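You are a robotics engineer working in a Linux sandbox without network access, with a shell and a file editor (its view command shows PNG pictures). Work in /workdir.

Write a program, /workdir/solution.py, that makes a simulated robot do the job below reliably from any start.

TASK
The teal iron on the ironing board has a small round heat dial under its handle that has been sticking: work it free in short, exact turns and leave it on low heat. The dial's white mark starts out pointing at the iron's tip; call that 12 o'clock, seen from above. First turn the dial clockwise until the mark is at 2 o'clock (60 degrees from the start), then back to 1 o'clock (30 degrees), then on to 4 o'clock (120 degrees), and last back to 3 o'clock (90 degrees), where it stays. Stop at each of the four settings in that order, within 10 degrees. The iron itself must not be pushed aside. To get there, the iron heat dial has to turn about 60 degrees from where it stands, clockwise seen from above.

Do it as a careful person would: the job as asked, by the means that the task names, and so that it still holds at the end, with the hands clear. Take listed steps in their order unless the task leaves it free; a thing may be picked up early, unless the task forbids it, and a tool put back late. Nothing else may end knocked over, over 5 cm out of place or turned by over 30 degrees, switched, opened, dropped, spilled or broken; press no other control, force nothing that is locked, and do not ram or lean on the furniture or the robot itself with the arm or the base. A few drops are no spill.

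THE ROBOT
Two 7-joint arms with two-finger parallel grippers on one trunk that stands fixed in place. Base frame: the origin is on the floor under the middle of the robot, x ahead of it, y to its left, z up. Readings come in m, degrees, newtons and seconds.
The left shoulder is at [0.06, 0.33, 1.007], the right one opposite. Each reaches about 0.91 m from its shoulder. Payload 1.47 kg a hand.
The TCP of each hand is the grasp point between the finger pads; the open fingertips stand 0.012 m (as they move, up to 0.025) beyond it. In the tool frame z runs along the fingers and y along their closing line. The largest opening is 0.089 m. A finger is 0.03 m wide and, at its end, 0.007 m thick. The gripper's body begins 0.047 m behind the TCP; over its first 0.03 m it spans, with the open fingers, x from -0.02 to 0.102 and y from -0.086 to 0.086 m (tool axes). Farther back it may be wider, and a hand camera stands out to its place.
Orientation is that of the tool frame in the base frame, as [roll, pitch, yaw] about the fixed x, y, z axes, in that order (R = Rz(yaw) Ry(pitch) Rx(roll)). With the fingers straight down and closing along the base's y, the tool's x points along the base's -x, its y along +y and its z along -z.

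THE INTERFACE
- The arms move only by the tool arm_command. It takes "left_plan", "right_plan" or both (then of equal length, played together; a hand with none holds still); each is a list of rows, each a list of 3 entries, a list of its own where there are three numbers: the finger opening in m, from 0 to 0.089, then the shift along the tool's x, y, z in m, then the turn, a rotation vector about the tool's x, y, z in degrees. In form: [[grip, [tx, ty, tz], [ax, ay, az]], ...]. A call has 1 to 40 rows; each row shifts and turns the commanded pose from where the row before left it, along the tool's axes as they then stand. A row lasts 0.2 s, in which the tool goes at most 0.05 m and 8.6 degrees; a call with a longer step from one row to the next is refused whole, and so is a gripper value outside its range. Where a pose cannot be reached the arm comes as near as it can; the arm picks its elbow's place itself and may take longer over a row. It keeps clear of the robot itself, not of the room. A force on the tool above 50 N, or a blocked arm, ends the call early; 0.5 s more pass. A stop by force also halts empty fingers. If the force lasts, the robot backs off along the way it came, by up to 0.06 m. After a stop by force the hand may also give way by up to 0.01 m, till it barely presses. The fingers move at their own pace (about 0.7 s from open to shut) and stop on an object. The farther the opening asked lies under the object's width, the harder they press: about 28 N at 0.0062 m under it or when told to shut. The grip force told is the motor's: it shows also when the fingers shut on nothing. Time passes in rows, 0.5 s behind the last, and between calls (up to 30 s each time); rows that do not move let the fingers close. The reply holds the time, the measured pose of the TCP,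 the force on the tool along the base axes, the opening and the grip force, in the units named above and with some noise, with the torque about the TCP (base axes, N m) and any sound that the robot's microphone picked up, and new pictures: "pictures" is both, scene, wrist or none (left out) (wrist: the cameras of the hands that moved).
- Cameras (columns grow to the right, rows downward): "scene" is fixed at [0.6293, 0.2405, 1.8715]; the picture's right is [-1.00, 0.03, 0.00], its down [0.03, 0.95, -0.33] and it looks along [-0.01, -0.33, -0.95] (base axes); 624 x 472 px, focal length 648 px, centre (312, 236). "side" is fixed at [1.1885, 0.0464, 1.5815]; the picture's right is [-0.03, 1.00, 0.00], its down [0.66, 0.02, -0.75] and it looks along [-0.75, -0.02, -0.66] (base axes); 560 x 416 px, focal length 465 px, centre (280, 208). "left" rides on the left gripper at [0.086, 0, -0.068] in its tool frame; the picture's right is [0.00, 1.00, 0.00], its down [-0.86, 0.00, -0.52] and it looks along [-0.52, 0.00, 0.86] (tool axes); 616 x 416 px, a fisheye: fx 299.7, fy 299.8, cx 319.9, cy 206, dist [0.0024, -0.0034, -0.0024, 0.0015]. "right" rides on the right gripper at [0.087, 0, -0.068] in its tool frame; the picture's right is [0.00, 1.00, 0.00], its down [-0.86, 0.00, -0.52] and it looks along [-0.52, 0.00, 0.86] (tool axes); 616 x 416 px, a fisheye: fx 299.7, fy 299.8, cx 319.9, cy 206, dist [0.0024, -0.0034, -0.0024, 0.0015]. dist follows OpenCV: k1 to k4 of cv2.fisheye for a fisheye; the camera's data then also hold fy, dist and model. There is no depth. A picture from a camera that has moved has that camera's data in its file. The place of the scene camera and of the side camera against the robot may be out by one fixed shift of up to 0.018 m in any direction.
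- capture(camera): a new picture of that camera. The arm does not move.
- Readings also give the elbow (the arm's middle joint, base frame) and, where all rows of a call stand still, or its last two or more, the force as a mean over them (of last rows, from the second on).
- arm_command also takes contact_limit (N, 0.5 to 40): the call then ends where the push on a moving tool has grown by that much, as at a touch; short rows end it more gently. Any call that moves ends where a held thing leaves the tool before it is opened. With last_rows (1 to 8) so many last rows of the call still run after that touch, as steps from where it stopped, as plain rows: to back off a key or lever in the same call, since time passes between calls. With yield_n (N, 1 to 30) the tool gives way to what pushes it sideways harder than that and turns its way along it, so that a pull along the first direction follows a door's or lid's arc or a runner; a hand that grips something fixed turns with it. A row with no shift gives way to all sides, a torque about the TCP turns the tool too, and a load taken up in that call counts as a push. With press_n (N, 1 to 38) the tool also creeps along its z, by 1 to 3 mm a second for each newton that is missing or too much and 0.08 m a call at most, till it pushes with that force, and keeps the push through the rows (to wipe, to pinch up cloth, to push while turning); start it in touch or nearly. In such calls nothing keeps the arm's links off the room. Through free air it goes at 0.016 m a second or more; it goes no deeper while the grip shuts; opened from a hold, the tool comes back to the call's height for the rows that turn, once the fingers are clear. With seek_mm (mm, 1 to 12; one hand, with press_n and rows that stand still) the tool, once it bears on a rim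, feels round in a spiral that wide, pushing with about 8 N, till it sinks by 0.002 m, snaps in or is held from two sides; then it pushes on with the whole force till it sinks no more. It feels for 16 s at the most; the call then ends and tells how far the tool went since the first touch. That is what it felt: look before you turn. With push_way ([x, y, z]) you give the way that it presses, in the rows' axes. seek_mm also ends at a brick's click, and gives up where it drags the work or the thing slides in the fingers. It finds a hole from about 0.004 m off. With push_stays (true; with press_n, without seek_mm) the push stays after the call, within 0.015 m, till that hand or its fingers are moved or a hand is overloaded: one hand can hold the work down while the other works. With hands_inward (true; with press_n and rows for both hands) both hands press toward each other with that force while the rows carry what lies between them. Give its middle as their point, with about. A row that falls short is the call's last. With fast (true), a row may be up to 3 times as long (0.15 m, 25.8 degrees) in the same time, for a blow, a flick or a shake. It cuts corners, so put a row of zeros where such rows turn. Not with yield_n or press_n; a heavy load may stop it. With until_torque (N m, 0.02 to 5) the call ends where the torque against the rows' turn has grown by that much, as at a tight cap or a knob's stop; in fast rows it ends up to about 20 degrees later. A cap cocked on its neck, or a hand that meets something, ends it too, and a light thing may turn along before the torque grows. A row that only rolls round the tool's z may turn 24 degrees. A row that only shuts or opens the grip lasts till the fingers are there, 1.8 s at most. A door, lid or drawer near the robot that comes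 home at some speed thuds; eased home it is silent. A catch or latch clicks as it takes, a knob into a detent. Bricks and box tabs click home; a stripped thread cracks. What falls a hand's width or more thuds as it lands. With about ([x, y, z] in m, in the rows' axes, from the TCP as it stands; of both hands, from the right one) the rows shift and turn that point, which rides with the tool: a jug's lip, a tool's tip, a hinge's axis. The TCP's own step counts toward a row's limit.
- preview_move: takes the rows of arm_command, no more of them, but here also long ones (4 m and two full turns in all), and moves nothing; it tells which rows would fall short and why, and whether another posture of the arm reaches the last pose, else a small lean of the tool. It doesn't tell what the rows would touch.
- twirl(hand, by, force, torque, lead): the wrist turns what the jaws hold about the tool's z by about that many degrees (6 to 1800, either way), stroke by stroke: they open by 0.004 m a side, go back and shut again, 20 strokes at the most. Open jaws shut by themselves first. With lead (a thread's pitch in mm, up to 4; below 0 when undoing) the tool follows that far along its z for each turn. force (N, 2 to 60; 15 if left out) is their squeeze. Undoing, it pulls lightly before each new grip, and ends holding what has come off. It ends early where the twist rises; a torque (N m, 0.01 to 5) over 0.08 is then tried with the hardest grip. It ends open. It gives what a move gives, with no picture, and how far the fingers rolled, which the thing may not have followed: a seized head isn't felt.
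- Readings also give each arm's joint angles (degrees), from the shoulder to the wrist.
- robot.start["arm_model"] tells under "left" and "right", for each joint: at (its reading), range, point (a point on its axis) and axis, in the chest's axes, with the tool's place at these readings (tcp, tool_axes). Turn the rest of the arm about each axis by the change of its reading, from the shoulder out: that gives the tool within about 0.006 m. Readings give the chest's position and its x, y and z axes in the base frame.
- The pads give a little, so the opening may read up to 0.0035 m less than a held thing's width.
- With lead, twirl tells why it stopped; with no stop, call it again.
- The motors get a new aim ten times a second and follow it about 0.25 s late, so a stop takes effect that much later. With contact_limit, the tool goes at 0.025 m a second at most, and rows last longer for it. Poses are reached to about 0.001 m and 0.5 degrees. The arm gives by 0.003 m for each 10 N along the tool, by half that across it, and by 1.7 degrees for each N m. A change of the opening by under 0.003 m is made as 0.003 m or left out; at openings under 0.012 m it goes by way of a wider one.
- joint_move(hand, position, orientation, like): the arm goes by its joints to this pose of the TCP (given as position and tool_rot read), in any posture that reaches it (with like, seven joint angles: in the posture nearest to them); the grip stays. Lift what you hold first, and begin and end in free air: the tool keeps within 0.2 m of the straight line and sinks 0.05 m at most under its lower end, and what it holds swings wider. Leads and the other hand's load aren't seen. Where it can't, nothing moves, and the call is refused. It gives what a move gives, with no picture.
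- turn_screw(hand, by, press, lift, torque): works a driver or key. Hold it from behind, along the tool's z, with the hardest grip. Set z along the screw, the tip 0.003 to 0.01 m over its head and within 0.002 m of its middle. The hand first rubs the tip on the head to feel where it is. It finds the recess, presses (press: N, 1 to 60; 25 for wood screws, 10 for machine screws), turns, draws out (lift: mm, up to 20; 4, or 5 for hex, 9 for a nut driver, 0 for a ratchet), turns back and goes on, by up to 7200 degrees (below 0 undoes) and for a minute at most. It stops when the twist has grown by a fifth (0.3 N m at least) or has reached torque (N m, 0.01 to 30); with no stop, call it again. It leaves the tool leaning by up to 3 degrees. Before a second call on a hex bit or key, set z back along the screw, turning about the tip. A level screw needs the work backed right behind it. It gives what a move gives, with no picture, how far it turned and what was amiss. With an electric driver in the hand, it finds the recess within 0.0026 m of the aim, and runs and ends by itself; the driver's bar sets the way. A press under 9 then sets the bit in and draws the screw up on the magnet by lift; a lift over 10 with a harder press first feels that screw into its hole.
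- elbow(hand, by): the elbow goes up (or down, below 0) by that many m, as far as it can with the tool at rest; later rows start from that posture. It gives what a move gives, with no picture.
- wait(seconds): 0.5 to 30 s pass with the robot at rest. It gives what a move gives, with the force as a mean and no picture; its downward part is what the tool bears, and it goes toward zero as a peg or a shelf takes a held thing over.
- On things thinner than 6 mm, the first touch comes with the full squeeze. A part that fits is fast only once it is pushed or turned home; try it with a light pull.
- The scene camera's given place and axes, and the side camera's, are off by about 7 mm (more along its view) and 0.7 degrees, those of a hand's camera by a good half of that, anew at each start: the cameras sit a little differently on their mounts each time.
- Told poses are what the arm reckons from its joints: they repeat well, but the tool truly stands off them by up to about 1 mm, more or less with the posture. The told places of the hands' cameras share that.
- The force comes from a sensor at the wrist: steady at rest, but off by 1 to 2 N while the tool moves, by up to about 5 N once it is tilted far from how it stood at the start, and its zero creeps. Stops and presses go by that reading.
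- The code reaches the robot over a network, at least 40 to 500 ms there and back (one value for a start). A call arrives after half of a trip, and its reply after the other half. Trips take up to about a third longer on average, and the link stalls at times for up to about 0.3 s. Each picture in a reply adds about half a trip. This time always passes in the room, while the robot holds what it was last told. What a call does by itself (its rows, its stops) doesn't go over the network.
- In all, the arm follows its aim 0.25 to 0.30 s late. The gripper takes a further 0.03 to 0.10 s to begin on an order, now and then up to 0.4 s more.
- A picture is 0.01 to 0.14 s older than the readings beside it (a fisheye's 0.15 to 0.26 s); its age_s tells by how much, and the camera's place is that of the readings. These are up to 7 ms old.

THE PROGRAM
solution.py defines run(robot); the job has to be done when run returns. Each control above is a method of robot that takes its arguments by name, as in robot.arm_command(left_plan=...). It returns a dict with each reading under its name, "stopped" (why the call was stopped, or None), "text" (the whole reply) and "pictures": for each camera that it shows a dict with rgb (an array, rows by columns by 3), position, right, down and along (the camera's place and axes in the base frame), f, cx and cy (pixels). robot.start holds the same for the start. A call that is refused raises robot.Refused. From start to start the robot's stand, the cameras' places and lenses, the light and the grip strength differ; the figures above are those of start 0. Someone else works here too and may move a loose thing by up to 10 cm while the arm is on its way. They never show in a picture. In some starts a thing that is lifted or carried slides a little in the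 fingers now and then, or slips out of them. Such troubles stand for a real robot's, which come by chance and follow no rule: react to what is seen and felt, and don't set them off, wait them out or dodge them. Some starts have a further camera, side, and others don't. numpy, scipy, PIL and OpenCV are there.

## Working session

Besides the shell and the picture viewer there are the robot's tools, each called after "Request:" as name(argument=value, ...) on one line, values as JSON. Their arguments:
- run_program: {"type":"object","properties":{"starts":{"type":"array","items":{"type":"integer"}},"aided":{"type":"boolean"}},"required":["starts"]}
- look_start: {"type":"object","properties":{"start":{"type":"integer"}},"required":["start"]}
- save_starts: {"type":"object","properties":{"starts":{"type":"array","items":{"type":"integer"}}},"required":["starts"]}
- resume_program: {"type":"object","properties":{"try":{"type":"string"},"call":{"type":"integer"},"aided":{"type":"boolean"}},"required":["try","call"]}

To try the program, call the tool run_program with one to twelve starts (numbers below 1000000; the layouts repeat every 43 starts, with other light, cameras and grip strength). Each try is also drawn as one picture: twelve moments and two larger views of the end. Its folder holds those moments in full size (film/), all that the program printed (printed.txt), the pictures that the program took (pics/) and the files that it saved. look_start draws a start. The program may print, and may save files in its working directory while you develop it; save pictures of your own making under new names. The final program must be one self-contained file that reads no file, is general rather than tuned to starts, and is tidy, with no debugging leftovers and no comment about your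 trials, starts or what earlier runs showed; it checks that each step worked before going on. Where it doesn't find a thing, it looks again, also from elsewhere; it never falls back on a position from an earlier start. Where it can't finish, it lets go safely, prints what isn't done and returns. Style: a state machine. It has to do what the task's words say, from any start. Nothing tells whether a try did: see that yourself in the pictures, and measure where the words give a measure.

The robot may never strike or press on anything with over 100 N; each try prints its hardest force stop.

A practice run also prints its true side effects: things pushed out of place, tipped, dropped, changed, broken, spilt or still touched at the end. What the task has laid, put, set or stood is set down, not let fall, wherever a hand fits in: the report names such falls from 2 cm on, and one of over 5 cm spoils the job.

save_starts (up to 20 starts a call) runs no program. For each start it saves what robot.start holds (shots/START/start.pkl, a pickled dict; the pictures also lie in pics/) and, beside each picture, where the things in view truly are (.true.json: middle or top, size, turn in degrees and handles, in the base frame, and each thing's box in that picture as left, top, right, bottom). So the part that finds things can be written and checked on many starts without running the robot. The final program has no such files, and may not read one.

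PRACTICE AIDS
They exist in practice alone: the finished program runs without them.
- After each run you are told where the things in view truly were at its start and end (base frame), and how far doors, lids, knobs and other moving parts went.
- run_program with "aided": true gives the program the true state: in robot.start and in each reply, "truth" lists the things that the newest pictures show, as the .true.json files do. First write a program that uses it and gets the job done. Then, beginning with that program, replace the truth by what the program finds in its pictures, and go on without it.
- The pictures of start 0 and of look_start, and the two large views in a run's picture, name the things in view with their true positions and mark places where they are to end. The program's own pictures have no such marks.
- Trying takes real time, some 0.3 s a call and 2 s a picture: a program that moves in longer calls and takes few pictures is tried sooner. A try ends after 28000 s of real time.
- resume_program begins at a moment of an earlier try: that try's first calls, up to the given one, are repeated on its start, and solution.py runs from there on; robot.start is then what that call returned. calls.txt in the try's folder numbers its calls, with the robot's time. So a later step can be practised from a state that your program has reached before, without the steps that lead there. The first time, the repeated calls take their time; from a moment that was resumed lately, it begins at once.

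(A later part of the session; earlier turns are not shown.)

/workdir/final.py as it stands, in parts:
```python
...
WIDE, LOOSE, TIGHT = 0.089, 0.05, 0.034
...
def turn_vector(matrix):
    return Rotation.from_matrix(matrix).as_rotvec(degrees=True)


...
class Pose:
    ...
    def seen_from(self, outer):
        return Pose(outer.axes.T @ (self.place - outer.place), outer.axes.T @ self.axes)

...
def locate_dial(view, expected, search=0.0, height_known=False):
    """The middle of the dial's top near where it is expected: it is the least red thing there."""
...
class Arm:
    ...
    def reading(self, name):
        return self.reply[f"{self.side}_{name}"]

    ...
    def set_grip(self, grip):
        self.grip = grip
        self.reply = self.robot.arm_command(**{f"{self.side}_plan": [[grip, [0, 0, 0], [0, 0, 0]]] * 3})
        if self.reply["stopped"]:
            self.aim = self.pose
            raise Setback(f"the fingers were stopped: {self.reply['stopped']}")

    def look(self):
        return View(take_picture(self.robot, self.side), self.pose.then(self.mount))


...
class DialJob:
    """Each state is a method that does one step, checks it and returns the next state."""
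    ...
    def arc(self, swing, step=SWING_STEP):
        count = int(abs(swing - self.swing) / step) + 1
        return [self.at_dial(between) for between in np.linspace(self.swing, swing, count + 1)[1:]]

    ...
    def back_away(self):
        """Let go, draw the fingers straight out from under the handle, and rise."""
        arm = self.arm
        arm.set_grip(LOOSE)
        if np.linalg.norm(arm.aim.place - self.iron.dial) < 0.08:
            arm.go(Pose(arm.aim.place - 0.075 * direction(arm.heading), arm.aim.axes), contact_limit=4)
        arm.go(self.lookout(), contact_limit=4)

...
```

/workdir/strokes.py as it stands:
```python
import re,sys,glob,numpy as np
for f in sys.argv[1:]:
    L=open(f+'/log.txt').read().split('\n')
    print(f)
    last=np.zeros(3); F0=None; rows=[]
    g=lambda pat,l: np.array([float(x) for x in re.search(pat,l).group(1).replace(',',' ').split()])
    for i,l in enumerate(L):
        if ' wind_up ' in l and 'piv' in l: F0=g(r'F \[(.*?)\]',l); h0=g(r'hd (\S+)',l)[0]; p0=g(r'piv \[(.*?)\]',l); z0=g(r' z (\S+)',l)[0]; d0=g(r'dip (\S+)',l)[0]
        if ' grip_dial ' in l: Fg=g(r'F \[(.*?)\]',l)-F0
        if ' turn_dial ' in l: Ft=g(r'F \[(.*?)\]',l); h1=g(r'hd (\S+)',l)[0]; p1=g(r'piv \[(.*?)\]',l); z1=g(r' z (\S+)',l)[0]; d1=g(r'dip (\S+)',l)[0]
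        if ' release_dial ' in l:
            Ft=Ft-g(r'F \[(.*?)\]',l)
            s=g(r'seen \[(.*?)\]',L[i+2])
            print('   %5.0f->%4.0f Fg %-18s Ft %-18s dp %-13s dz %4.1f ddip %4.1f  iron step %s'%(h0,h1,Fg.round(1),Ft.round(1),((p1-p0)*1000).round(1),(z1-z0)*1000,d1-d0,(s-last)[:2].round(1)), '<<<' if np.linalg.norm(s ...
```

```bash
cd /workdir && cut -c1-230 runs/012_start121/log.txt; python strokes.py runs/012_start121 runs/012_start111
```

```text
  1 find_iron    TRUTH 0.0 [0.758, 0.112, 0.939] [0.748, 0.101, 0.936] 45.0 0 est None h None
  2 find_iron    TRUTH 0.0 [0.758, 0.112, 0.939] [0.748, 0.101, 0.936] 45.0 0 est None h None
  3 find_iron    TRUTH 0.0 [0.758, 0.112, 0.939] [0.748, 0.101, 0.936] 45.0 0 est None h None
  4 find_iron    TRUTH 0.0 [0.758, 0.112, 0.939] [0.748, 0.101, 0.936] 45.0 0 est None h None
  5 go_to_lookout piv [0.6045 0.2867] z 1.0697 hd -47.2 dip 29.7 roll 0.0 F [ 0.9  1.5 -0. ] M [0.31, 0.03, 0.16] 0.0887 0.0 [  -6   -8   -4  127   73   50 -104] 
  6 sight_iron   TRUTH 0.0 [0.758, 0.112, 0.939] [0.748, 0.101, 0.936] 45.0 0 est (array([0.766 , 0.112 , 0.9443]), 222.8) h None
  7 sight_iron   piv [0.5945 0.2733] z 1.0133 hd -43.9 dip 30.3 roll -0.1 F [ 0.6  1.2 -0.4] M [0.26, 0.04, 0.15] 0.0887 0.0 [  -4   -7   -2  134   83   42 -112] 
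  8 calibrate    piv [0.5945 0.2732] z 1.0136 hd -43.9 dip 30.3 roll -0.1 F [ 0.8  1.1 -0.4] M [0.28, 0.07, 0.12] 0.0887 0.1 [  -4   -7   -2  134   83   42 -112] 
  9 calibrate    TRUTH 0.0 [0.758, 0.112, 0.939] [0.748, 0.101, 0.936] 45.0 0 est (array([0.7665, 0.1084, 0.9371]), 226.2) h None
 10 calibrate    piv [0.5945 0.2732] z 1.0137 hd -43.9 dip 30.3 roll -0.1 F [ 0.8  1.  -0.3] M [0.27, 0.07, 0.11] 0.05 0.1 [  -4   -7   -2  134   83   42 -112] 
 11 calibrate    TRUTH 0.0 [0.758, 0.112, 0.939] [0.748, 0.101, 0.936] 45.0 0 est (array([0.7665, 0.1084, 0.9371]), 226.2) h None
 12 sight_dial   TRUTH 0.0 [0.758, 0.112, 0.939] [0.748, 0.101, 0.936] 45.0 0 est (array([0.7665, 0.1084, 0.9371]), 226.2) h None
      seen [-9.   5.   3.4] sup (3, 0.92)
 13 approach     piv [0.666  0.2126] z 1.002 hd -48.1 dip 20.1 roll -0.1 F [ 0.9  1.  -0.1] M [0.3, 0.07, 0.13] 0.05 0.0 [  -2    8    0  122  100   47 -126] 
 14 approach     TRUTH 0.0 [0.758, 0.112, 0.939] [0.748, 0.101, 0.936] 45.0 0 est (array([0.7574, 0.1102, 0.9457]), 225.7) h 0.010400000000000001
      seen [ 0.4 -0.9 -1.6] sup (3, 0.9)
 15 approach     piv [0.7072 0.1668] z 0.9542 hd -48.3 dip 2.2 roll 0.1 F [0.7 1.4 0.7] M [0.31, 0.12, 0.19] 0.05 0.1 [  -3   25    3  116  123   63 -149] 
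 16 approach     TRUTH 0.0 [0.758, 0.112, 0.939] [0.748, 0.101, 0.936] 45.0 0 est (array([0.7579, 0.1094, 0.9441]), 225.7) h 0.010400000000000001
      seen [-0.5  1.4  1.2] sup (3, 0.87)
 17 approach     piv [0.7298 0.1411] z 0.9559 hd -48.3 dip 2.2 roll 0.1 F [0.7 1.4 0.6] M [0.3, 0.11, 0.19] 0.05 0.0 [   0   29    4  110  125   60 -149] 
 18 approach     TRUTH 0.0 [0.758, 0.112, 0.939] [0.748, 0.101, 0.936] 45.0 0 est (array([0.7574, 0.1108, 0.9453]), 225.7) h 0.010400000000000001
      seen [ 0.4 -0.2 -0.6] sup (3, 0.88)
 19 enter        piv [0.7574 0.1105] z 0.9549 hd -48.3 dip 2.2 roll 0.1 F [0.8 1.5 0.5] M [0.31, 0.12, 0.18] 0.05 0.1 [   2   34    5  103  126   56 -148] 
 20 feel_height  piv [0.7574 0.1102] z 0.9526 hd -48.3 dip 2.2 roll 0.0 F [1.4 1.1 1.1] M [0.29, 0.08, 0.16] 0.05 0.1 [   2   34    5  103  126   56 -148] stopped in row 8 (left hand): the force 
 21 feel_height  piv [0.7583 0.1108] z 0.9546 hd -48.3 dip 2.2 roll 0.1 F [0.8 1.4 0.8] M [0.31, 0.12, 0.17] 0.05 0.0 [   2   34    5  102  126   56 -148] 
 22 read_dial    TRUTH 0.0 [0.758, 0.112, 0.939] [0.748, 0.101, 0.936] 45.0 0 est (array([0.7578, 0.1106, 0.9447]), 225.7) h 0.010059859172957507
      seen [-0.1 -0.1 -0. ] sup (3, 0.87)
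 23 wind_up      piv [0.757  0.1114] z 0.955 hd -43.8 dip 1.8 roll 0.2 F [0.4 1.4 0.7] M [0.27, 0.09, 0.17] 0.05 0.0 [   3   32    5  105  133   54 -152] 
 24 grip_dial    piv [0.757  0.1115] z 0.9548 hd -43.8 dip 1.8 roll 0.2 F [0.6 1.4 0.4] M [0.28, 0.08, 0.18] 0.0405 16.4 [   3   32    5  105  133   54 -152] 
 25 turn_dial    piv [0.7568 0.1114] z 0.9546 hd -58.7 dip 2.2 roll -0.0 F [ 1.   1.5 -1.9] M [0.35, 0.04, 0.19] 0.0405 16.4 [   0   38    3   96  112   64 -140] 
 26 release_dial piv [0.7573 0.1105] z 0.9547 hd -58.7 dip 2.2 roll -0.0 F [0.8 1.4 1. ] M [0.32, 0.09, 0.19] 0.05 0.1 [   0   38    3   96  113   64 -140] 
 27 read_dial    TRUTH 14.9 [0.758, 0.111, 0.939] [0.748, 0.101, 0.936] 45.0 0 est (array([0.7576, 0.1105, 0.9447]), 224.6) h 0.010059859172957507
      seen [-0.3  0.1 -0. ] sup (3, 0.92)
 28 wind_up      piv [0.7568 0.1102] z 0.955 hd -34.5 dip 1.9 roll -0.1 F [0.5 1.2 0.5] M [0.26, 0.12, 0.16] 0.05 0.0 [   6   30    6  108  149   49 -162] 
 29 grip_dial    piv [0.757  0.1107] z 0.9551 hd -34.4 dip 1.9 roll -0.1 F [0.6 1.2 0. ] M [0.28, 0.07, 0.18] 0.0405 16.6 [   6   30    6  108  149   49 -162] 
 30 turn_dial    piv [0.7567 0.1108] z 0.9548 hd -64.3 dip 2.0 roll 0.0 F [ 1.  -1.5  2.6] M [0.26, 0.05, 0.28] 0.0405 16.5 [  -1   41    2   92  106   68 -136] 
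 31 release_dial piv [0.7563 0.1105] z 0.9546 hd -64.3 dip 2.0 roll 0.0 F [0.6 1.5 1.3] M [0.3, 0.06, 0.21] 0.0496 0.0 [  -1   41    2   92  106   68 -136] 
 32 read_dial    TRUTH 44.9 [0.758, 0.111, 0.939] [0.747, 0.101, 0.936] 45.0 0 est (array([0.7574, 0.1106, 0.9447]), 224.6) h 0.010059859172957507
      seen [-0.3 -0.3 -0. ] sup (3, 0.9)
 33 wind_up      piv [0.7557 0.1102] z 0.9548 hd -42.3 dip 1.8 roll 0.1 F [0.5 1.2 0.7] M [0.27, 0.1, 0.16] 0.0496 0.0 [   4   32    6  106  136   52 -154] 
 34 grip_dial    piv [0.7561 0.1107] z 0.9548 hd -42.1 dip 1.8 roll 0.1 F [ 0.7 -1.1  0.5] M [0.26, 0.15, 0.22] 0.0405 16.6 [   4   32    6  106  136   52 -154] 
 35 turn_dial    piv [0.7563 0.1109] z 0.9548 hd -56.2 dip 1.9 roll -0.0 F [ 0.6 -1.9 -0.3] M [0.33, 0.05, 0.26] 0.0405 16.6 [   0   37    4   98  116   62 -142] 
 36 release_dial piv [0.7558 0.1097] z 0.9547 hd -56.2 dip 1.9 roll -0.0 F [0.5 1.6 1.1] M [0.29, 0.08, 0.21] 0.05 0.1 [   0   37    4   98  116   62 -142] 
 37 read_dial    TRUTH 59.6 [0.757, 0.111, 0.939] [0.747, 0.1, 0.936] 45.0 0 est (array([0.7571, 0.1103, 0.9447]), 224.6) h 0.010059859172957507
      seen [-0.1 -0.3 -0. ] sup (3, 0.88)
 39 wind_up      piv [0.7553 0.1091] z 0.9545 hd -64.1 dip 1.9 roll -0.0 F [0.7 1.3 1.3] M [0.31, 0.07, 0.18] 0.05 0.1 [  -1   41    3   92  107   68 -136] 
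 40 grip_dial    piv [0.7562 0.11  ] z 0.9547 hd -64.3 dip 1.9 roll -0.0 F [ 1.1 -1.5  2.4] M [0.3, 0.08, 0.23] 0.0405 16.4 [  -1   41    3   92  106   68 -136] 
 41 turn_dial    piv [0.7562 0.1097] z 0.9547 hd -34.2 dip 1.9 roll -0.2 F [ 0.6 -0.7  3. ] M [0.37, -0.01, 0.18] 0.0405 16.7 [   6   30    6  108  149   48 -163] 
 42 release_dial piv [0.7552 0.1094] z 0.955 hd -34.2 dip 1.9 roll -0.2 F [0.6 1.  0.6] M [0.27, 0.13, 0.13] 0.0496 0.1 [   6   30    6  108  149   48 -163] 
 43 read_dial    TRUTH 29.3 [0.757, 0.111, 0.939] [0.746, 0.1, 0.936] 45.0 0 est (array([0.7569, 0.11  , 0.9447]), 224.6) h 0.010059859172957507
      seen [-0.3 -0.3 -0. ] sup (3, 0.94)
 45 wind_up      piv [0.7554 0.1092] z 0.9542 hd -43.6 dip 2.0 roll -0.2 F [0.6 1.2 0.7] M [0.28, 0.11, 0.17] 0.0496 0.0 [   3   32    6  105  134   53 -153] 
 46 grip_dial    piv [0.7557 0.1097] z 0.9541 hd -43.4 dip 2.1 roll -0.2 F [ 0.7 -1.3  0.2] M [0.32, 0.07, 0.18] 0.0401 16.7 [   3   32    6  105  134   53 -153] 
 47 turn_dial    piv [0.7535 0.1064] z 0.9545 hd -59.5 dip 2.0 roll 0.3 F [ 0.5  5.5 -1.1] M [0.33, 0.17, 0.11] 0.0401 16.6 [   0   38    4   96  112   64 -139] 
 48 release_dial piv [0.7534 0.1065] z 0.9544 hd -59.5 dip 2.0 roll 0.3 F [0.6 1.4 0.9] M [0.3, 0.09, 0.17] 0.0496 0.2 [   0   38    4   96  112   64 -139] 
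 49 read_dial    TRUTH 45.3 [0.754, 0.107, 0.94] [0.743, 0.096, 0.936] 44.0 0 est (array([0.7566, 0.1097, 0.9447]), 224.6) h 0.010059859172957507
      seen [-2.9 -4.  -0. ] sup (3, 0.92)
 50 wind_up      piv [0.7526 0.1045] z 0.9543 hd -37.1 dip 1.7 roll -0.1 F [0.7 1.1 0.5] M [0.28, 0.14, 0.14] 0.0496 0.1 [   5   30    7  108  145   50 -160] 
 51 grip_dial    piv [0.7527 0.1055] z 0.955 hd -36.9 dip 1.7 roll -0.1 F [ 0.6 -0.7  2.2] M [0.24, 0.12, 0.17] 0.0401 16.4 [   5   30    7  108  145   50 -160] 
 52 turn_dial    piv [0.7519 0.1047] z 0.955 hd -65.8 dip 2.3 roll 0.0 F [1.1 0.7 1.2] M [0.32, 0.06, 0.17] 0.0401 16.6 [  -1   41    3   91  105   69 -135] 
 53 release_dial piv [0.7519 0.1047] z 0.955 hd -65.8 dip 2.3 roll 0.0 F [0.7 1.3 1.1] M [0.31, 0.06, 0.17] 0.0496 0.0 [  -1   41    3   91  105   69 -135] 
 54 read_dial    TRUTH 74.1 [0.753, 0.105, 0.94] [0.742, 0.095, 0.936] 44.0 0 est (array([0.7537, 0.1057, 0.9447]), 224.6) h 0.010059859172957507
      seen [-1.7 -1.5 -0. ] sup (3, 0.96)
 55 wind_up      piv [0.75   0.1041] z 0.9551 hd -37.0 dip 2.0 roll -0.1 F [0.8 1.  0.6] M [0.28, 0.14, 0.13] 0.0496 0.0 [   5   30    7  108  145   50 -161] 
 56 grip_dial    piv [0.7502 0.1048] z 0.9552 hd -36.8 dip 1.9 roll -0.1 F [ 0.8 -1.5 -0. ] M [0.27, 0.14, 0.17] 0.0401 16.7 [   5   30    7  108  146   49 -161] 
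 57 turn_dial    piv [0.7506 0.1055] z 0.9551 hd -65.9 dip 2.4 roll 0.0 F [ 1.5  0.2 -1.8] M [0.33, 0.06, 0.19] 0.0401 16.5 [  -1   41    3   92  105   69 -135] 
 58 release_dial piv [0.7512 0.1043] z 0.9551 hd -65.9 dip 1.9 roll 0.0 F [0.5 1.1 1. ] M [0.29, 0.05, 0.15] 0.0496 0.2 [  -1   41    3   91  105   69 -136] 
 59 read_dial    TRUTH 102.9 [0.752, 0.105, 0.94] [0.742, 0.094, 0.936] 44.0 0 est (array([0.752 , 0.1043, 0.9447]), 224.6) h 0.010059859172957507
      seen [-0.2 -0.6  0. ] sup (3, 0.92)
 60 wind_up      piv [0.7505 0.1037] z 0.9551 hd -43.6 dip 1.9 roll 0.0 F [0.5 1.1 0.7] M [0.27, 0.1, 0.15] 0.0496 0.1 [   3   31    7  106  134   53 -154] 
 61 grip_dial    piv [0.7509 0.1043] z 0.9552 hd -43.4 dip 1.9 roll -0.0 F [ 1.   0.7 -1.7] M [0.28, 0.12, 0.15] 0.0401 16.7 [   3   31    7  106  134   53 -154] 
 62 turn_dial    piv [0.7511 0.1041] z 0.955 hd -59.0 dip 2.2 roll 0.0 F [ 0.9 -0.8 -0.4] M [0.36, 0.1, 0.21] 0.0401 17.0 [   0   37    4   97  112   63 -140] 
 63 release_dial piv [0.7504 0.1028] z 0.955 hd -59.0 dip 2.2 roll 0.0 F [0.7 1.  1.1] M [0.31, 0.08, 0.14] 0.0496 0.0 [   0   37    4   98  112   63 -140] 
 64 read_dial    TRUTH 118.3 [0.752, 0.104, 0.94] [0.741, 0.094, 0.936] 44.0 0 est (array([0.7518, 0.1037, 0.9447]), 224.6) h 0.010059859172957507
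      seen [-0.4 -0.5  0. ] sup (3, 0.94)
 66 wind_up      piv [0.7501 0.1028] z 0.9547 hd -65.7 dip 2.3 roll 0.1 F [0.6 1.3 1.2] M [0.3, 0.06, 0.18] 0.05 0.0 [  -1   41    4   92  105   68 -136] 
 67 grip_dial    piv [0.7505 0.1033] z 0.9551 hd -65.6 dip 1.9 roll 0.1 F [0.8 1.1 0.9] M [0.31, 0.09, 0.19] 0.0401 16.4 [  -1   41    4   92  105   68 -136] 
 68 turn_dial    piv [0.7505 0.1034] z 0.9549 hd -36.9 dip 1.7 roll -0.0 F [ 0.6 -1.4  0.5] M [0.24, 0.14, 0.19] 0.0401 16.3 [   5   30    7  108  146   50 -161] 
 69 release_dial piv [0.75   0.1019] z 0.9549 hd -36.9 dip 1.7 roll -0.0 F [0.5 1.2 0.7] M [0.26, 0.1, 0.16] 0.0496 0.1 [   5   30    7  108  146   50 -161] 
 70 read_dial    TRUTH 89.8 [0.751, 0.104, 0.94] [0.74, 0.094, 0.936] 44.0 0 est (array([0.7514, 0.1031, 0.9447]), 224.6) h 0.010059859172957507
      seen [-0.6 -0.2  0. ] sup (3, 0.96)
 71 recover      piv [0.75   0.1019] z 0.9549 hd -36.9 dip 1.7 roll -0.0 F [0.4 1.3 0.8] M [0.24, 0.09, 0.16] 0.0496 0.0 [   5   30    7  108  146   50 -161] 
 72 recover      piv [0.6902 0.1475] z 0.9547 hd -36.9 dip 1.7 roll -0.0 F [0.6 1.4 0.9] M [0.27, 0.12, 0.18] 0.0496 0.1 [   1   20    6  124  143   57 -161] 
 73 recover      piv [0.5619 0.2931] z 1.0048 hd -45.7 dip 28.0 roll 0.2 F [0.8 0.8 0.4] M [0.27, 0.07, 0.1] 0.0496 0.1 [  -9  -11   -4  139   84   48 -118] 
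 74 find_iron    TRUTH 89.8 [0.751, 0.104, 0.94] [0.74, 0.094, 0.936] 44.0 0 est (array([0.7509, 0.103 , 0.9447]), 224.6) h 0.010059859172957507
 75 find_iron    TRUTH 89.8 [0.751, 0.104, 0.94] [0.74, 0.094, 0.936] 44.0 0 est (array([0.7509, 0.103 , 0.9447]), 224.6) h 0.010059859172957507
 76 find_iron    TRUTH 89.8 [0.751, 0.104, 0.94] [0.74, 0.094, 0.936] 44.0 0 est (array([0.7509, 0.103 , 0.9447]), 224.6) h 0.010059859172957507
 77 find_iron    TRUTH 89.8 [0.751, 0.104, 0.94] [0.74, 0.094, 0.936] 44.0 0 est (array([0.7509, 0.103 , 0.9447]), 224.6) h 0.010059859172957507
 78 go_to_lookout piv [0.5765 0.3017] z 1.0546 hd -47.4 dip 28.0 roll -0.1 F [1.1 1.  0.5] M [0.31, 0.08, 0.13] 0.0496 0.0 [ -10  -11   -4  133   76   52 -110] 
 79 sight_iron   TRUTH 89.8 [0.751, 0.104, 0.94] [0.74, 0.094, 0.936] 44.0 0 est (array([0.757 , 0.1037, 0.9448]), 222.4) h 0.010059859172957507
 80 sight_iron   piv [0.5682 0.2856] z 1.0027 hd -45.6 dip 27.9 roll 0.3 F [1.  1.  0.3] M [0.3, 0.09, 0.13] 0.0496 0.1 [  -8  -10   -3  139   85   47 -118] 
 81 calibrate    piv [0.5682 0.2855] z 1.0028 hd -45.1 dip 27.9 roll 0.3 F [0.9 0.9 0.2] M [0.28, 0.08, 0.11] 0.0884 0.1 [  -8  -10   -3  139   85   47 -118] 
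 82 calibrate    TRUTH 89.8 [0.751, 0.104, 0.94] [0.74, 0.094, 0.936] 44.0 0 est (array([0.758 , 0.0963, 0.9425]), 225.0) h 0.010059859172957507
 83 calibrate    piv [0.5682 0.2855] z 1.0028 hd -45.1 dip 27.9 roll 0.3 F [0.9 0.9 0.1] M [0.29, 0.09, 0.12] 0.0496 0.0 [  -8  -10   -3  139   85   47 -118] 
 84 calibrate    TRUTH 89.8 [0.751, 0.104, 0.94] [0.74, 0.094, 0.936] 44.0 0 est (array([0.758 , 0.0963, 0.9425]), 225.0) h 0.010059859172957507
 85 sight_dial   TRUTH 89.8 [0.751, 0.104, 0.94] [0.74, 0.094, 0.936] 44.0 0 est (array([0.758 , 0.0963, 0.9425]), 225.0) h 0.010059859172957507
      seen [-7.8  5.1  1.2] sup (3, 0.79)
 86 approach     piv [0.6638 0.2062] z 1.0013 hd -50.1 dip 20.2 roll 0.2 F [1.  1.1 0.4] M [0.31, 0.08, 0.15] 0.0496 0.0 [  -3    9    1  121   98   48 -126] 
 87 approach     TRUTH 89.8 [0.751, 0.104, 0.94] [0.74, 0.094, 0.936] 44.0 0 est (array([0.7514, 0.1016, 0.9454]), 225.8) h 0.010400000000000001
      seen [-0.7  1.  -0.2] sup (3, 0.94)
 88 approach     piv [0.7022 0.1606] z 0.956 hd -50.5 dip 1.9 roll -0.1 F [0.6 1.3 0.8] M [0.29, 0.09, 0.18] 0.0496 0.1 [  -4   26    4  116  120   64 -149] 
 89 approach     TRUTH 89.8 [0.751, 0.104, 0.94] [0.74, 0.094, 0.936] 44.0 0 est (array([0.7506, 0.1025, 0.9452]), 225.8) h 0.010400000000000001
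      seen [-0.6  0.8  0.4] sup (3, 0.85)
 90 approach     piv [0.7235 0.1346] z 0.9559 hd -50.5 dip 2.0 roll -0.1 F [0.8 1.2 1. ] M [0.31, 0.11, 0.17] 0.0496 0.1 [  -2   29    5  111  122   61 -148] 
 91 approach     TRUTH 89.8 [0.751, 0.104, 0.94] [0.74, 0.094, 0.936] 44.0 0 est (array([0.75  , 0.1033, 0.9456]), 225.8) h 0.010400000000000001
      seen [ 0.5 -0.3 -0.4] sup (3, 0.92)
 92 enter        piv [0.7506 0.1027] z 0.9553 hd -50.0 dip 2.0 roll -0.1 F [0.5 1.4 1. ] M [0.28, 0.08, 0.19] 0.0496 0.0 [   1   33    6  103  125   56 -148] 
 93 feel_height  piv [0.7506 0.1028] z 0.9529 hd -50.0 dip 2.0 roll -0.0 F [1.5 1.4 1.1] M [0.29, 0.12, 0.2] 0.0496 0.1 [   1   34    6  103  125   56 -148] stopped in row 8 (left hand): the force 
 94 feel_height  piv [0.7506 0.1027] z 0.9549 hd -50.5 dip 2.0 roll -0.0 F [0.6 1.5 1.1] M [0.29, 0.08, 0.22] 0.0496 0.0 [   1   34    6  103  124   57 -148] 
 95 read_dial    TRUTH 89.8 [0.751, 0.104, 0.94] [0.74, 0.094, 0.936] 44.0 0 est (array([0.7505, 0.1031, 0.9452]), 225.8) h 0.009913480689871322
      seen [ 0.1 -0.2 -0. ] sup (3, 0.94)
 97 withdraw     piv [0.7506 0.1026] z 0.955 hd -50.6 dip 2.0 roll -0.0 F [0.6 1.5 1.2] M [0.29, 0.08, 0.21] 0.0496 0.1 [   1   34    6  103  124   57 -148] 
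 98 withdraw     piv [0.7506 0.1027] z 0.955 hd -50.5 dip 2.0 roll -0.0 F [0.5 1.5 1.1] M [0.28, 0.08, 0.2] 0.0496 0.1 [   1   34    6  103  124   57 -148] 
 99 withdraw     piv [0.7031 0.1608] z 0.9552 hd -50.5 dip 2.0 roll -0.0 F [0.6 1.3 1. ] M [0.29, 0.09, 0.19] 0.0496 0.2 [  -4   26    4  116  120   64 -149] 
100 withdraw     piv [0.559  0.2897] z 1.0054 hd -44.1 dip 28.2 roll -0.0 F [0.8 1.  0.4] M [0.27, 0.07, 0.13] 0.0496 0.1 [  -9  -12   -2  141   85   46 -118] 
101 sight_dial   TRUTH 89.8 [0.751, 0.104, 0.94] [0.74, 0.094, 0.936] 44.0 0 est (array([0.7506, 0.1029, 0.9452]), 225.8) h 0.009913480689871322
      seen [-7.3  4.6  1.1] sup (3, 0.81)
runs/012_start121
     -44-> -59 Fg [ 0.2  0.  -0.3]   Ft [ 0.2  0.1 -2.9]   dp [-0.2  0. ]   dz -0.4 ddip  0.4  iron step [-0.3  0.1] 
     -34-> -64 Fg [ 0.1  0.  -0.5]   Ft [ 0.4 -3.   1.3]   dp [-0.1  0.6]   dz -0.2 ddip  0.1  iron step [-0.3 -0.3] 
     -42-> -56 Fg [ 0.2 -2.3 -0.2]   Ft [ 0.1 -3.5 -1.4]   dp [0.6 0.7]     dz  0.0 ddip  0.1  iron step [-0.1 -0.3] 
     -64-> -34 Fg [ 0.4 -2.8  1.1]   Ft [ 0.  -1.7  2.4]   dp [0.9 0.6]     dz  0.2 ddip  0.0  iron step [-0.3 -0.3] 
     -44-> -60 Fg [ 0.1 -2.5 -0.5]   Ft [-0.1  4.1 -2. ]   dp [-1.9 -2.8]   dz  0.3 ddip  0.0  iron step [-2.9 -4. ] <<<
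     -37-> -66 Fg [-0.1 -1.8  1.7]   Ft [ 0.4 -0.6  0.1]   dp [-0.7  0.2]   dz  0.7 ddip  0.6  iron step [-1.7 -1.5] <<<
     -37-> -66 Fg [ 0.  -2.5 -0.6]   Ft [ 1.  -0.9 -2.8]   dp [0.6 1.4]     dz  0.0 ddip  0.4  iron step [-0.2 -0.6] 
     -44-> -59 Fg [ 0.5 -0.4 -2.4]   Ft [ 0.2 -1.8 -1.5]   dp [0.6 0.4]     dz -0.1 ddip  0.3  iron step [-0.4 -0.5] 
     -66-> -37 Fg [ 0.2 -0.2 -0.3]   Ft [ 0.1 -2.6 -0.2]   dp [0.4 0.6]     dz  0.2 ddip -0.6  iron step [-0.6 -0.2] 
runs/012_start111
     -43-> -58 Fg [-0.1  0.1 -0.1]   Ft [ 0.2  0.  -0.2]   dp [-0.4 -0.1]   dz -0.1 ddip -0.1  iron step [ 0.  -0.1] 
     -36-> -65 Fg [ 0.  -0.2 -0.2]   Ft [-0.3 -3.9 -0.1]   dp [-0.4 -0.2]   dz -0.1 ddip  0.1  iron step [-0.2 -0.4] 
     -43-> -57 Fg [ 0.6 -2.2  0.8]   Ft [ 2.4 -3.4  0. ]   dp [0.5 1.1]     dz  0.1 ddip  0.1  iron step [-0.6 -0.2] 
     -65-> -35 Fg [ 0.3 -2.7  0.4]   Ft [ 0.6 -2.6  1.8]   dp [0.4 0.4]     dz  0.1 ddip -0.3  iron step [-0.5 -0.2] 
     -42-> -58 Fg [ 0.3 -1.9 -2. ]   Ft [ 2.1 -0.3 -3.6]   dp [1.  1.2]     dz  0.2 ddip  0.3  iron step [-0.6 -0.2] 
     -36-> -65 Fg [ 0.  -1.8  0.7]   Ft [ 3.6  0.8 -0.8]   dp [-0.1 -0.5]   dz  0.0 ddip -0.1  iron step [-0.8 -1.3] <<<
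     -35-> -65 Fg [ 0.6  2.1 -0.9]   Ft [0.3 1.  2.2]      dp [-0.4 -1.1]   dz -0.1 ddip  0.3  iron step [-0.3 -0.4] 
     -42-> -58 Fg [-0.3  1.8  1.4]   Ft [-0.3  1.9  2.1]   dp [-0.8 -1.3]   dz  0.2 ddip -0.1  iron step [-0.6 -0.4] 
     -64-> -36 Fg [ 0.  -0.2 -0.2]   Ft [ 3.1  0.4 -0.6]   dp [ 0.  -0.1]   dz  0.3 ddip -0.2  iron step [ 0.1 -0.2] 
```

```bash
cd /workdir && cat > exp_swing.py <<'EOF'


def run(robot):
    np.set_printoptions(suppress=True,linewidth=200,precision=1)
    job=DialJob(robot)
    state=job.find_iron
    while state!=job.read_dial: state=state()
    arm=job.arm
    def err():
        piv=lambda p: p.place+0.014*p.axes[:,2]
        e=(piv(arm.pose)-piv(arm.aim))*1000
        return '%s rot %s F %s'%(e, turn_vector(arm.pose.seen_from(arm.aim).axes), np.array(arm.reading('ft_force'))@arm.pose.axes)
    def raw(poses,**lim):
        rows=[]
        for pose in [*poses,poses[-1],poses[-1]]:
            step=pose.seen_from(arm.aim); rows.append([arm.grip,step.place.tolist(),turn_vector(step.axes).tolist()]); arm.aim=pose
        t=arm.reply['clock']
        arm.reply=robot.arm_command(left_plan=rows,**lim)
        return arm.reply['clock']-t
    print('start',err())
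    for name,step,lim in (('plain3',3,{}),('contact3',3,dict(contact_limit=4.0)),('torque1.5',1.5,dict(until_torque=0.55)),('plain1.5',1.5,{}),('torque3',3,dict(until_torque=0.55))):
        for sw in (12,-18,5,-10,12,-4):
            dt=raw(job.arc(sw,step),**lim)
            a=err()
            arm.reply=robot.wait(seconds=1.0)
            print(name,sw,'dt %.1f'%dt,a,'| after wait',err(),arm.reply['stopped'])
    # with grips
    for name,step,lim in (('G plain3',3,{}),('G torque1.5',1.5,dict(until_torque=0.55)),('G torque3',3,dict(until_torque=0.55))):
        for k in range(2):
            for a,b in ((12,-18),(-18,12)):
                raw(job.arc(a,3)); print(name,'wound',err())
                arm.set_grip(TIGHT); print('      grip',err())
                raw(job.arc(b,step),**lim); print('      turn',err())
                arm.set_grip(LOOSE); print('      open',err())
                v=arm.look(); print('      dial',(locate_dial(v,job.iron.dial,height_known=True)-job.iron.dial)*1000)
    job.back_away()
EOF
cat final.py exp_swing.py > solution.py
```

```text
(no output)
```

Request:
run_program(starts=[121,111], aided=true)

```text
start 121: the program crashed; ended at 189 s after 86 calls; force stops 0; side effects: none; picture: runs/013_start121/film.png
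truly, at the start (base frame, m): iron heat dial middle [0.758, 0.112, 0.939], turned to 0.0 degrees (shut 0.0, open 270.0); iron middle [0.748, 0.101, 0.936], turned 45.0 degrees; linen cloth middle [0.297, 0.553, 0.88], its own corners [[0.321, 0.316, 0.88], [0.524, 0.515, 0.88], [0.273, 0.778, 0.88], [0.071, 0.579, 0.88]], 100% lying open
truly, at the end (base frame, m): iron heat dial middle [0.755, 0.105, 0.94], turned to 30.9 degrees (shut 0.0, open 270.0); iron middle [0.744, 0.094, 0.936], turned 45.0 degrees
truly, parts that move: iron heat dial turns from 0 (shut) to 270 (open) degrees: 0 at the start, 0 to 30.9 on the way, 30.9 at the end
] None
plain1.5 -18 dt 5.3 [-3.5 -0.5 -0.3] rot [ 0.1 -0.2 -0. ] F [0.6 1.2 1.1] | after wait [-3.6 -0.7 -0.4] rot [ 0.1 -0.2 -0. ] F [0.6 1.2 1.1] None
plain1.5 5 dt 4.3 [-3.7 -1.4 -0.3] rot [-0.2  0.   0.1] F [0.6 1.1 0.6] | after wait [-3.7 -1.3 -0.3] rot [-0.1  0.   0.1] F [0.5 1.1 0.9] None
plain1.5 -10 dt 3.3 [-4.6 -1.8  0.4] rot [ 0.1 -0.2  0. ] F [0.7 1.2 0.9] | after wait [-4.7 -1.8  0.3] rot [ 0.1 -0.2  0. ] F [0.5 1.3 1. ] None
plain1.5 12 dt 4.1 [-5.1 -2.2  0. ] rot [-0.1  0.1  0.1] F [0.4 1.1 0.8] | after wait [-5.  -2.1  0.1] rot [-0.1  0.1  0.1] F [0.4 1.1 0.7] None
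plain1.5 -4 dt 3.3 [-5.2 -1.5 -0. ] rot [-0.1 -0.1  0.1] F [0.5 1.4 1. ] | after wait [-5.3 -1.5 -0. ] rot [ 0.  -0.1  0.1] F [0.6 0.9 1.2] None
torque3 12 dt 2.3 [-4.9 -1.4 -0.3] rot [0.1 0.1 0.1] F [0.5 1.2 0.9] | after wait [-4.9 -1.5 -0.1] rot [0.2 0.1 0.1] F [0.4 1.2 0.7] None
torque3 -18 dt 3.3 [-5.  -1.6 -0.2] rot [ 0.3 -0.2  0.1] F [0.8 1.2 1.3] | after wait [-5.  -1.6 -0.1] rot [ 0.3 -0.2  0.1] F [0.7 1.2 1.3] None
torque3 5 dt 2.7 [-5.5 -1.4 -0.2] rot [ 0.1 -0.  -0. ] F [0.4 1.4 0.7] | after wait [-5.4 -1.2 -0.2] rot [0. 0. 0.] F [0.5 1.2 0.7] None
torque3 -10 dt 2.3 [-5.  -1.5  0.1] rot [ 0.  -0.3  0. ] F [0.6 1.3 1.1] | after wait [-5.  -1.6  0. ] rot [ 0.1 -0.3  0. ] F [0.8 1.4 1. ] None
torque3 12 dt 2.7 [-5.5 -1.5  0. ] rot [0.2 0.  0.3] F [0.5 1.1 0.9] | after wait [-5.5 -1.4  0. ] rot [0.2 0.  0.3] F [0.6 1.3 0.8] None
torque3 -4 dt 2.3 [-5.3 -1.  -0. ] rot [-0.1 -0.1  0.3] F [0.7 1.3 0.8] | after wait [-5.4 -1.1 -0. ] rot [ 0.  -0.1  0.3] F [0.6 1.4 1.1] None
G plain3 wound [-5.6 -0.7  0. ] rot [0.  0.1 0.3] F [0.5 1.3 0.7]
      grip [-4.5  2.2  0.3] rot [0.7 0.1 0.3] F [ 0.8 -2.2  0.1]
      turn [-6.2 -2.8  0.5] rot [-0.4  0.   0. ] F [2.5 4.2 0.2]
      open [-5.3 -0.8  0. ] rot [0.1 0.  0. ] F [0.6 1.4 1.4]
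Traceback (most recent call last):
  File "solution.py", line 791, in run
    v=arm.look(); print('      dial',(locate_dial(v,job.iron.dial,height_known=True)-job.iron.dial)*1000)
                                      ~~~~~~~~~~~^^^^^^^^^^^^^^^^^^^^^^^^^^^^^^^^^^^
  File "solution.py", line 355, in locate_dial
    raise Setback("the dial is not to be seen where it should be")
<run_path>.Setback: the dial is not to be seen where it should be

start 111: the program crashed; ended at 186 s after 86 calls; force stops 0; side effects: none; picture: runs/013_start111/film.png
truly, at the start (base frame, m): iron heat dial middle [0.758, 0.112, 0.939], turned to 0.0 degrees (shut 0.0, open 270.0); iron middle [0.748, 0.101, 0.936], turned 45.0 degrees
truly, at the end (base frame, m): iron heat dial middle [0.753, 0.104, 0.94], turned to 48.3 degrees (shut 0.0, open 270.0); iron middle [0.743, 0.094, 0.936], turned 44.0 degrees
truly, parts that move: iron heat dial turns from 0 (shut) to 270 (open) degrees: 0 at the start, 0 to 48.3 on the way, 48.3 at the end
r wait [-3.6 -1.2 -0.2] rot [-0.3  0.   0.2] F [-0.3  0.  -0.1] None
plain1.5 5 dt 4.3 [-4.5 -1.7  0.2] rot [-0.2  0.2  0.3] F [-0.3  0.2 -0.1] | after wait [-4.5 -1.6  0.2] rot [-0.2  0.2  0.3] F [-0.3  0.1 -0.1] None
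plain1.5 -10 dt 3.3 [-4.9 -1.9 -0.1] rot [-0.2  0.   0.2] F [-0.4 -0.2  0.1] | after wait [-4.9 -2.   0.1] rot [-0.2  0.   0.2] F [-0.1 -0.1 -0.2] None
plain1.5 12 dt 4.1 [-5.6 -1.8 -0.2] rot [-0.3  0.2  0.4] F [-0.3 -0.  -0.1] | after wait [-5.6 -1.8 -0.2] rot [-0.3  0.2  0.4] F [-0.3  0.  -0.2] None
plain1.5 -4 dt 3.3 [-5.1 -1.6 -0.5] rot [-0.3  0.   0.4] F [-0.1  0.1 -0.2] | after wait [-5.1 -1.6 -0.5] rot [-0.3  0.   0.4] F [-0.1  0.2 -0.1] None
torque3 12 dt 2.3 [-5.4 -2.1  0.4] rot [-0.1  0.2  0.4] F [-0.2 -0.1 -0.2] | after wait [-5.3 -2.1  0.4] rot [-0.2  0.2  0.4] F [-0.1 -0.1 -0.2] None
torque3 -18 dt 3.3 [-4.9 -1.3  0.2] rot [-0.2 -0.1  0.4] F [ 0.3 -1.1  0. ] | after wait [-4.9 -1.3  0.2] rot [-0.1 -0.1  0.4] F [-0.  -1.1 -0.1] None
torque3 5 dt 2.7 [-5.3 -1.5 -0.2] rot [-0.4  0.3  0.5] F [-0.3  0.5 -0.1] | after wait [-5.2 -1.4 -0.1] rot [-0.4  0.3  0.5] F [-0.4  0.6 -0. ] None
torque3 -10 dt 2.4 [-5.2 -1.4  0.1] rot [0.2 0.1 0.4] F [-0.4 -0.6 -0.3] | after wait [-5.2 -1.5  0.2] rot [0.2 0.1 0.4] F [-0.6 -0.9  0. ] None
torque3 12 dt 2.7 [-5.7 -1.8 -0.1] rot [-0.4  0.4  0.5] F [-0.1  0.2 -0.6] | after wait [-5.6 -1.7 -0. ] rot [-0.4  0.4  0.5] F [-0.1  0.2 -0.6] None
torque3 -4 dt 2.3 [-5.7 -1.1  0.3] rot [-0.4  0.2  0.4] F [ 0.1 -0.1 -0.2] | after wait [-5.7 -1.2  0.4] rot [-0.4  0.2  0.4] F [ 0.1 -0.1 -0.2] None
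G plain3 wound [-5.2 -1.7  0.2] rot [0.1 0.4 0.4] F [-0.  -0.  -0.4]
      grip [-4.   2.   0.2] rot [0.3 0.4 0.4] F [ 0.  -3.3  2. ]
      turn [-6.7 -3.4  1. ] rot [-0.6  0.   0.1] F [ 2.   2.7 -0. ]
      open [-5.8 -1.3 -0.2] rot [-0.1 -0.1  0.6] F [-0.   0.1 -0.3]
Traceback (most recent call last):
  File "solution.py", line 791, in run
    v=arm.look(); print('      dial',(locate_dial(v,job.iron.dial,height_known=True)-job.iron.dial)*1000)
                                      ~~~~~~~~~~~^^^^^^^^^^^^^^^^^^^^^^^^^^^^^^^^^^^
  File "solution.py", line 355, in locate_dial
    raise Setback("the dial is not to be seen where it should be")
<run_path>.Setback: the dial is not to be seen where it should be
```

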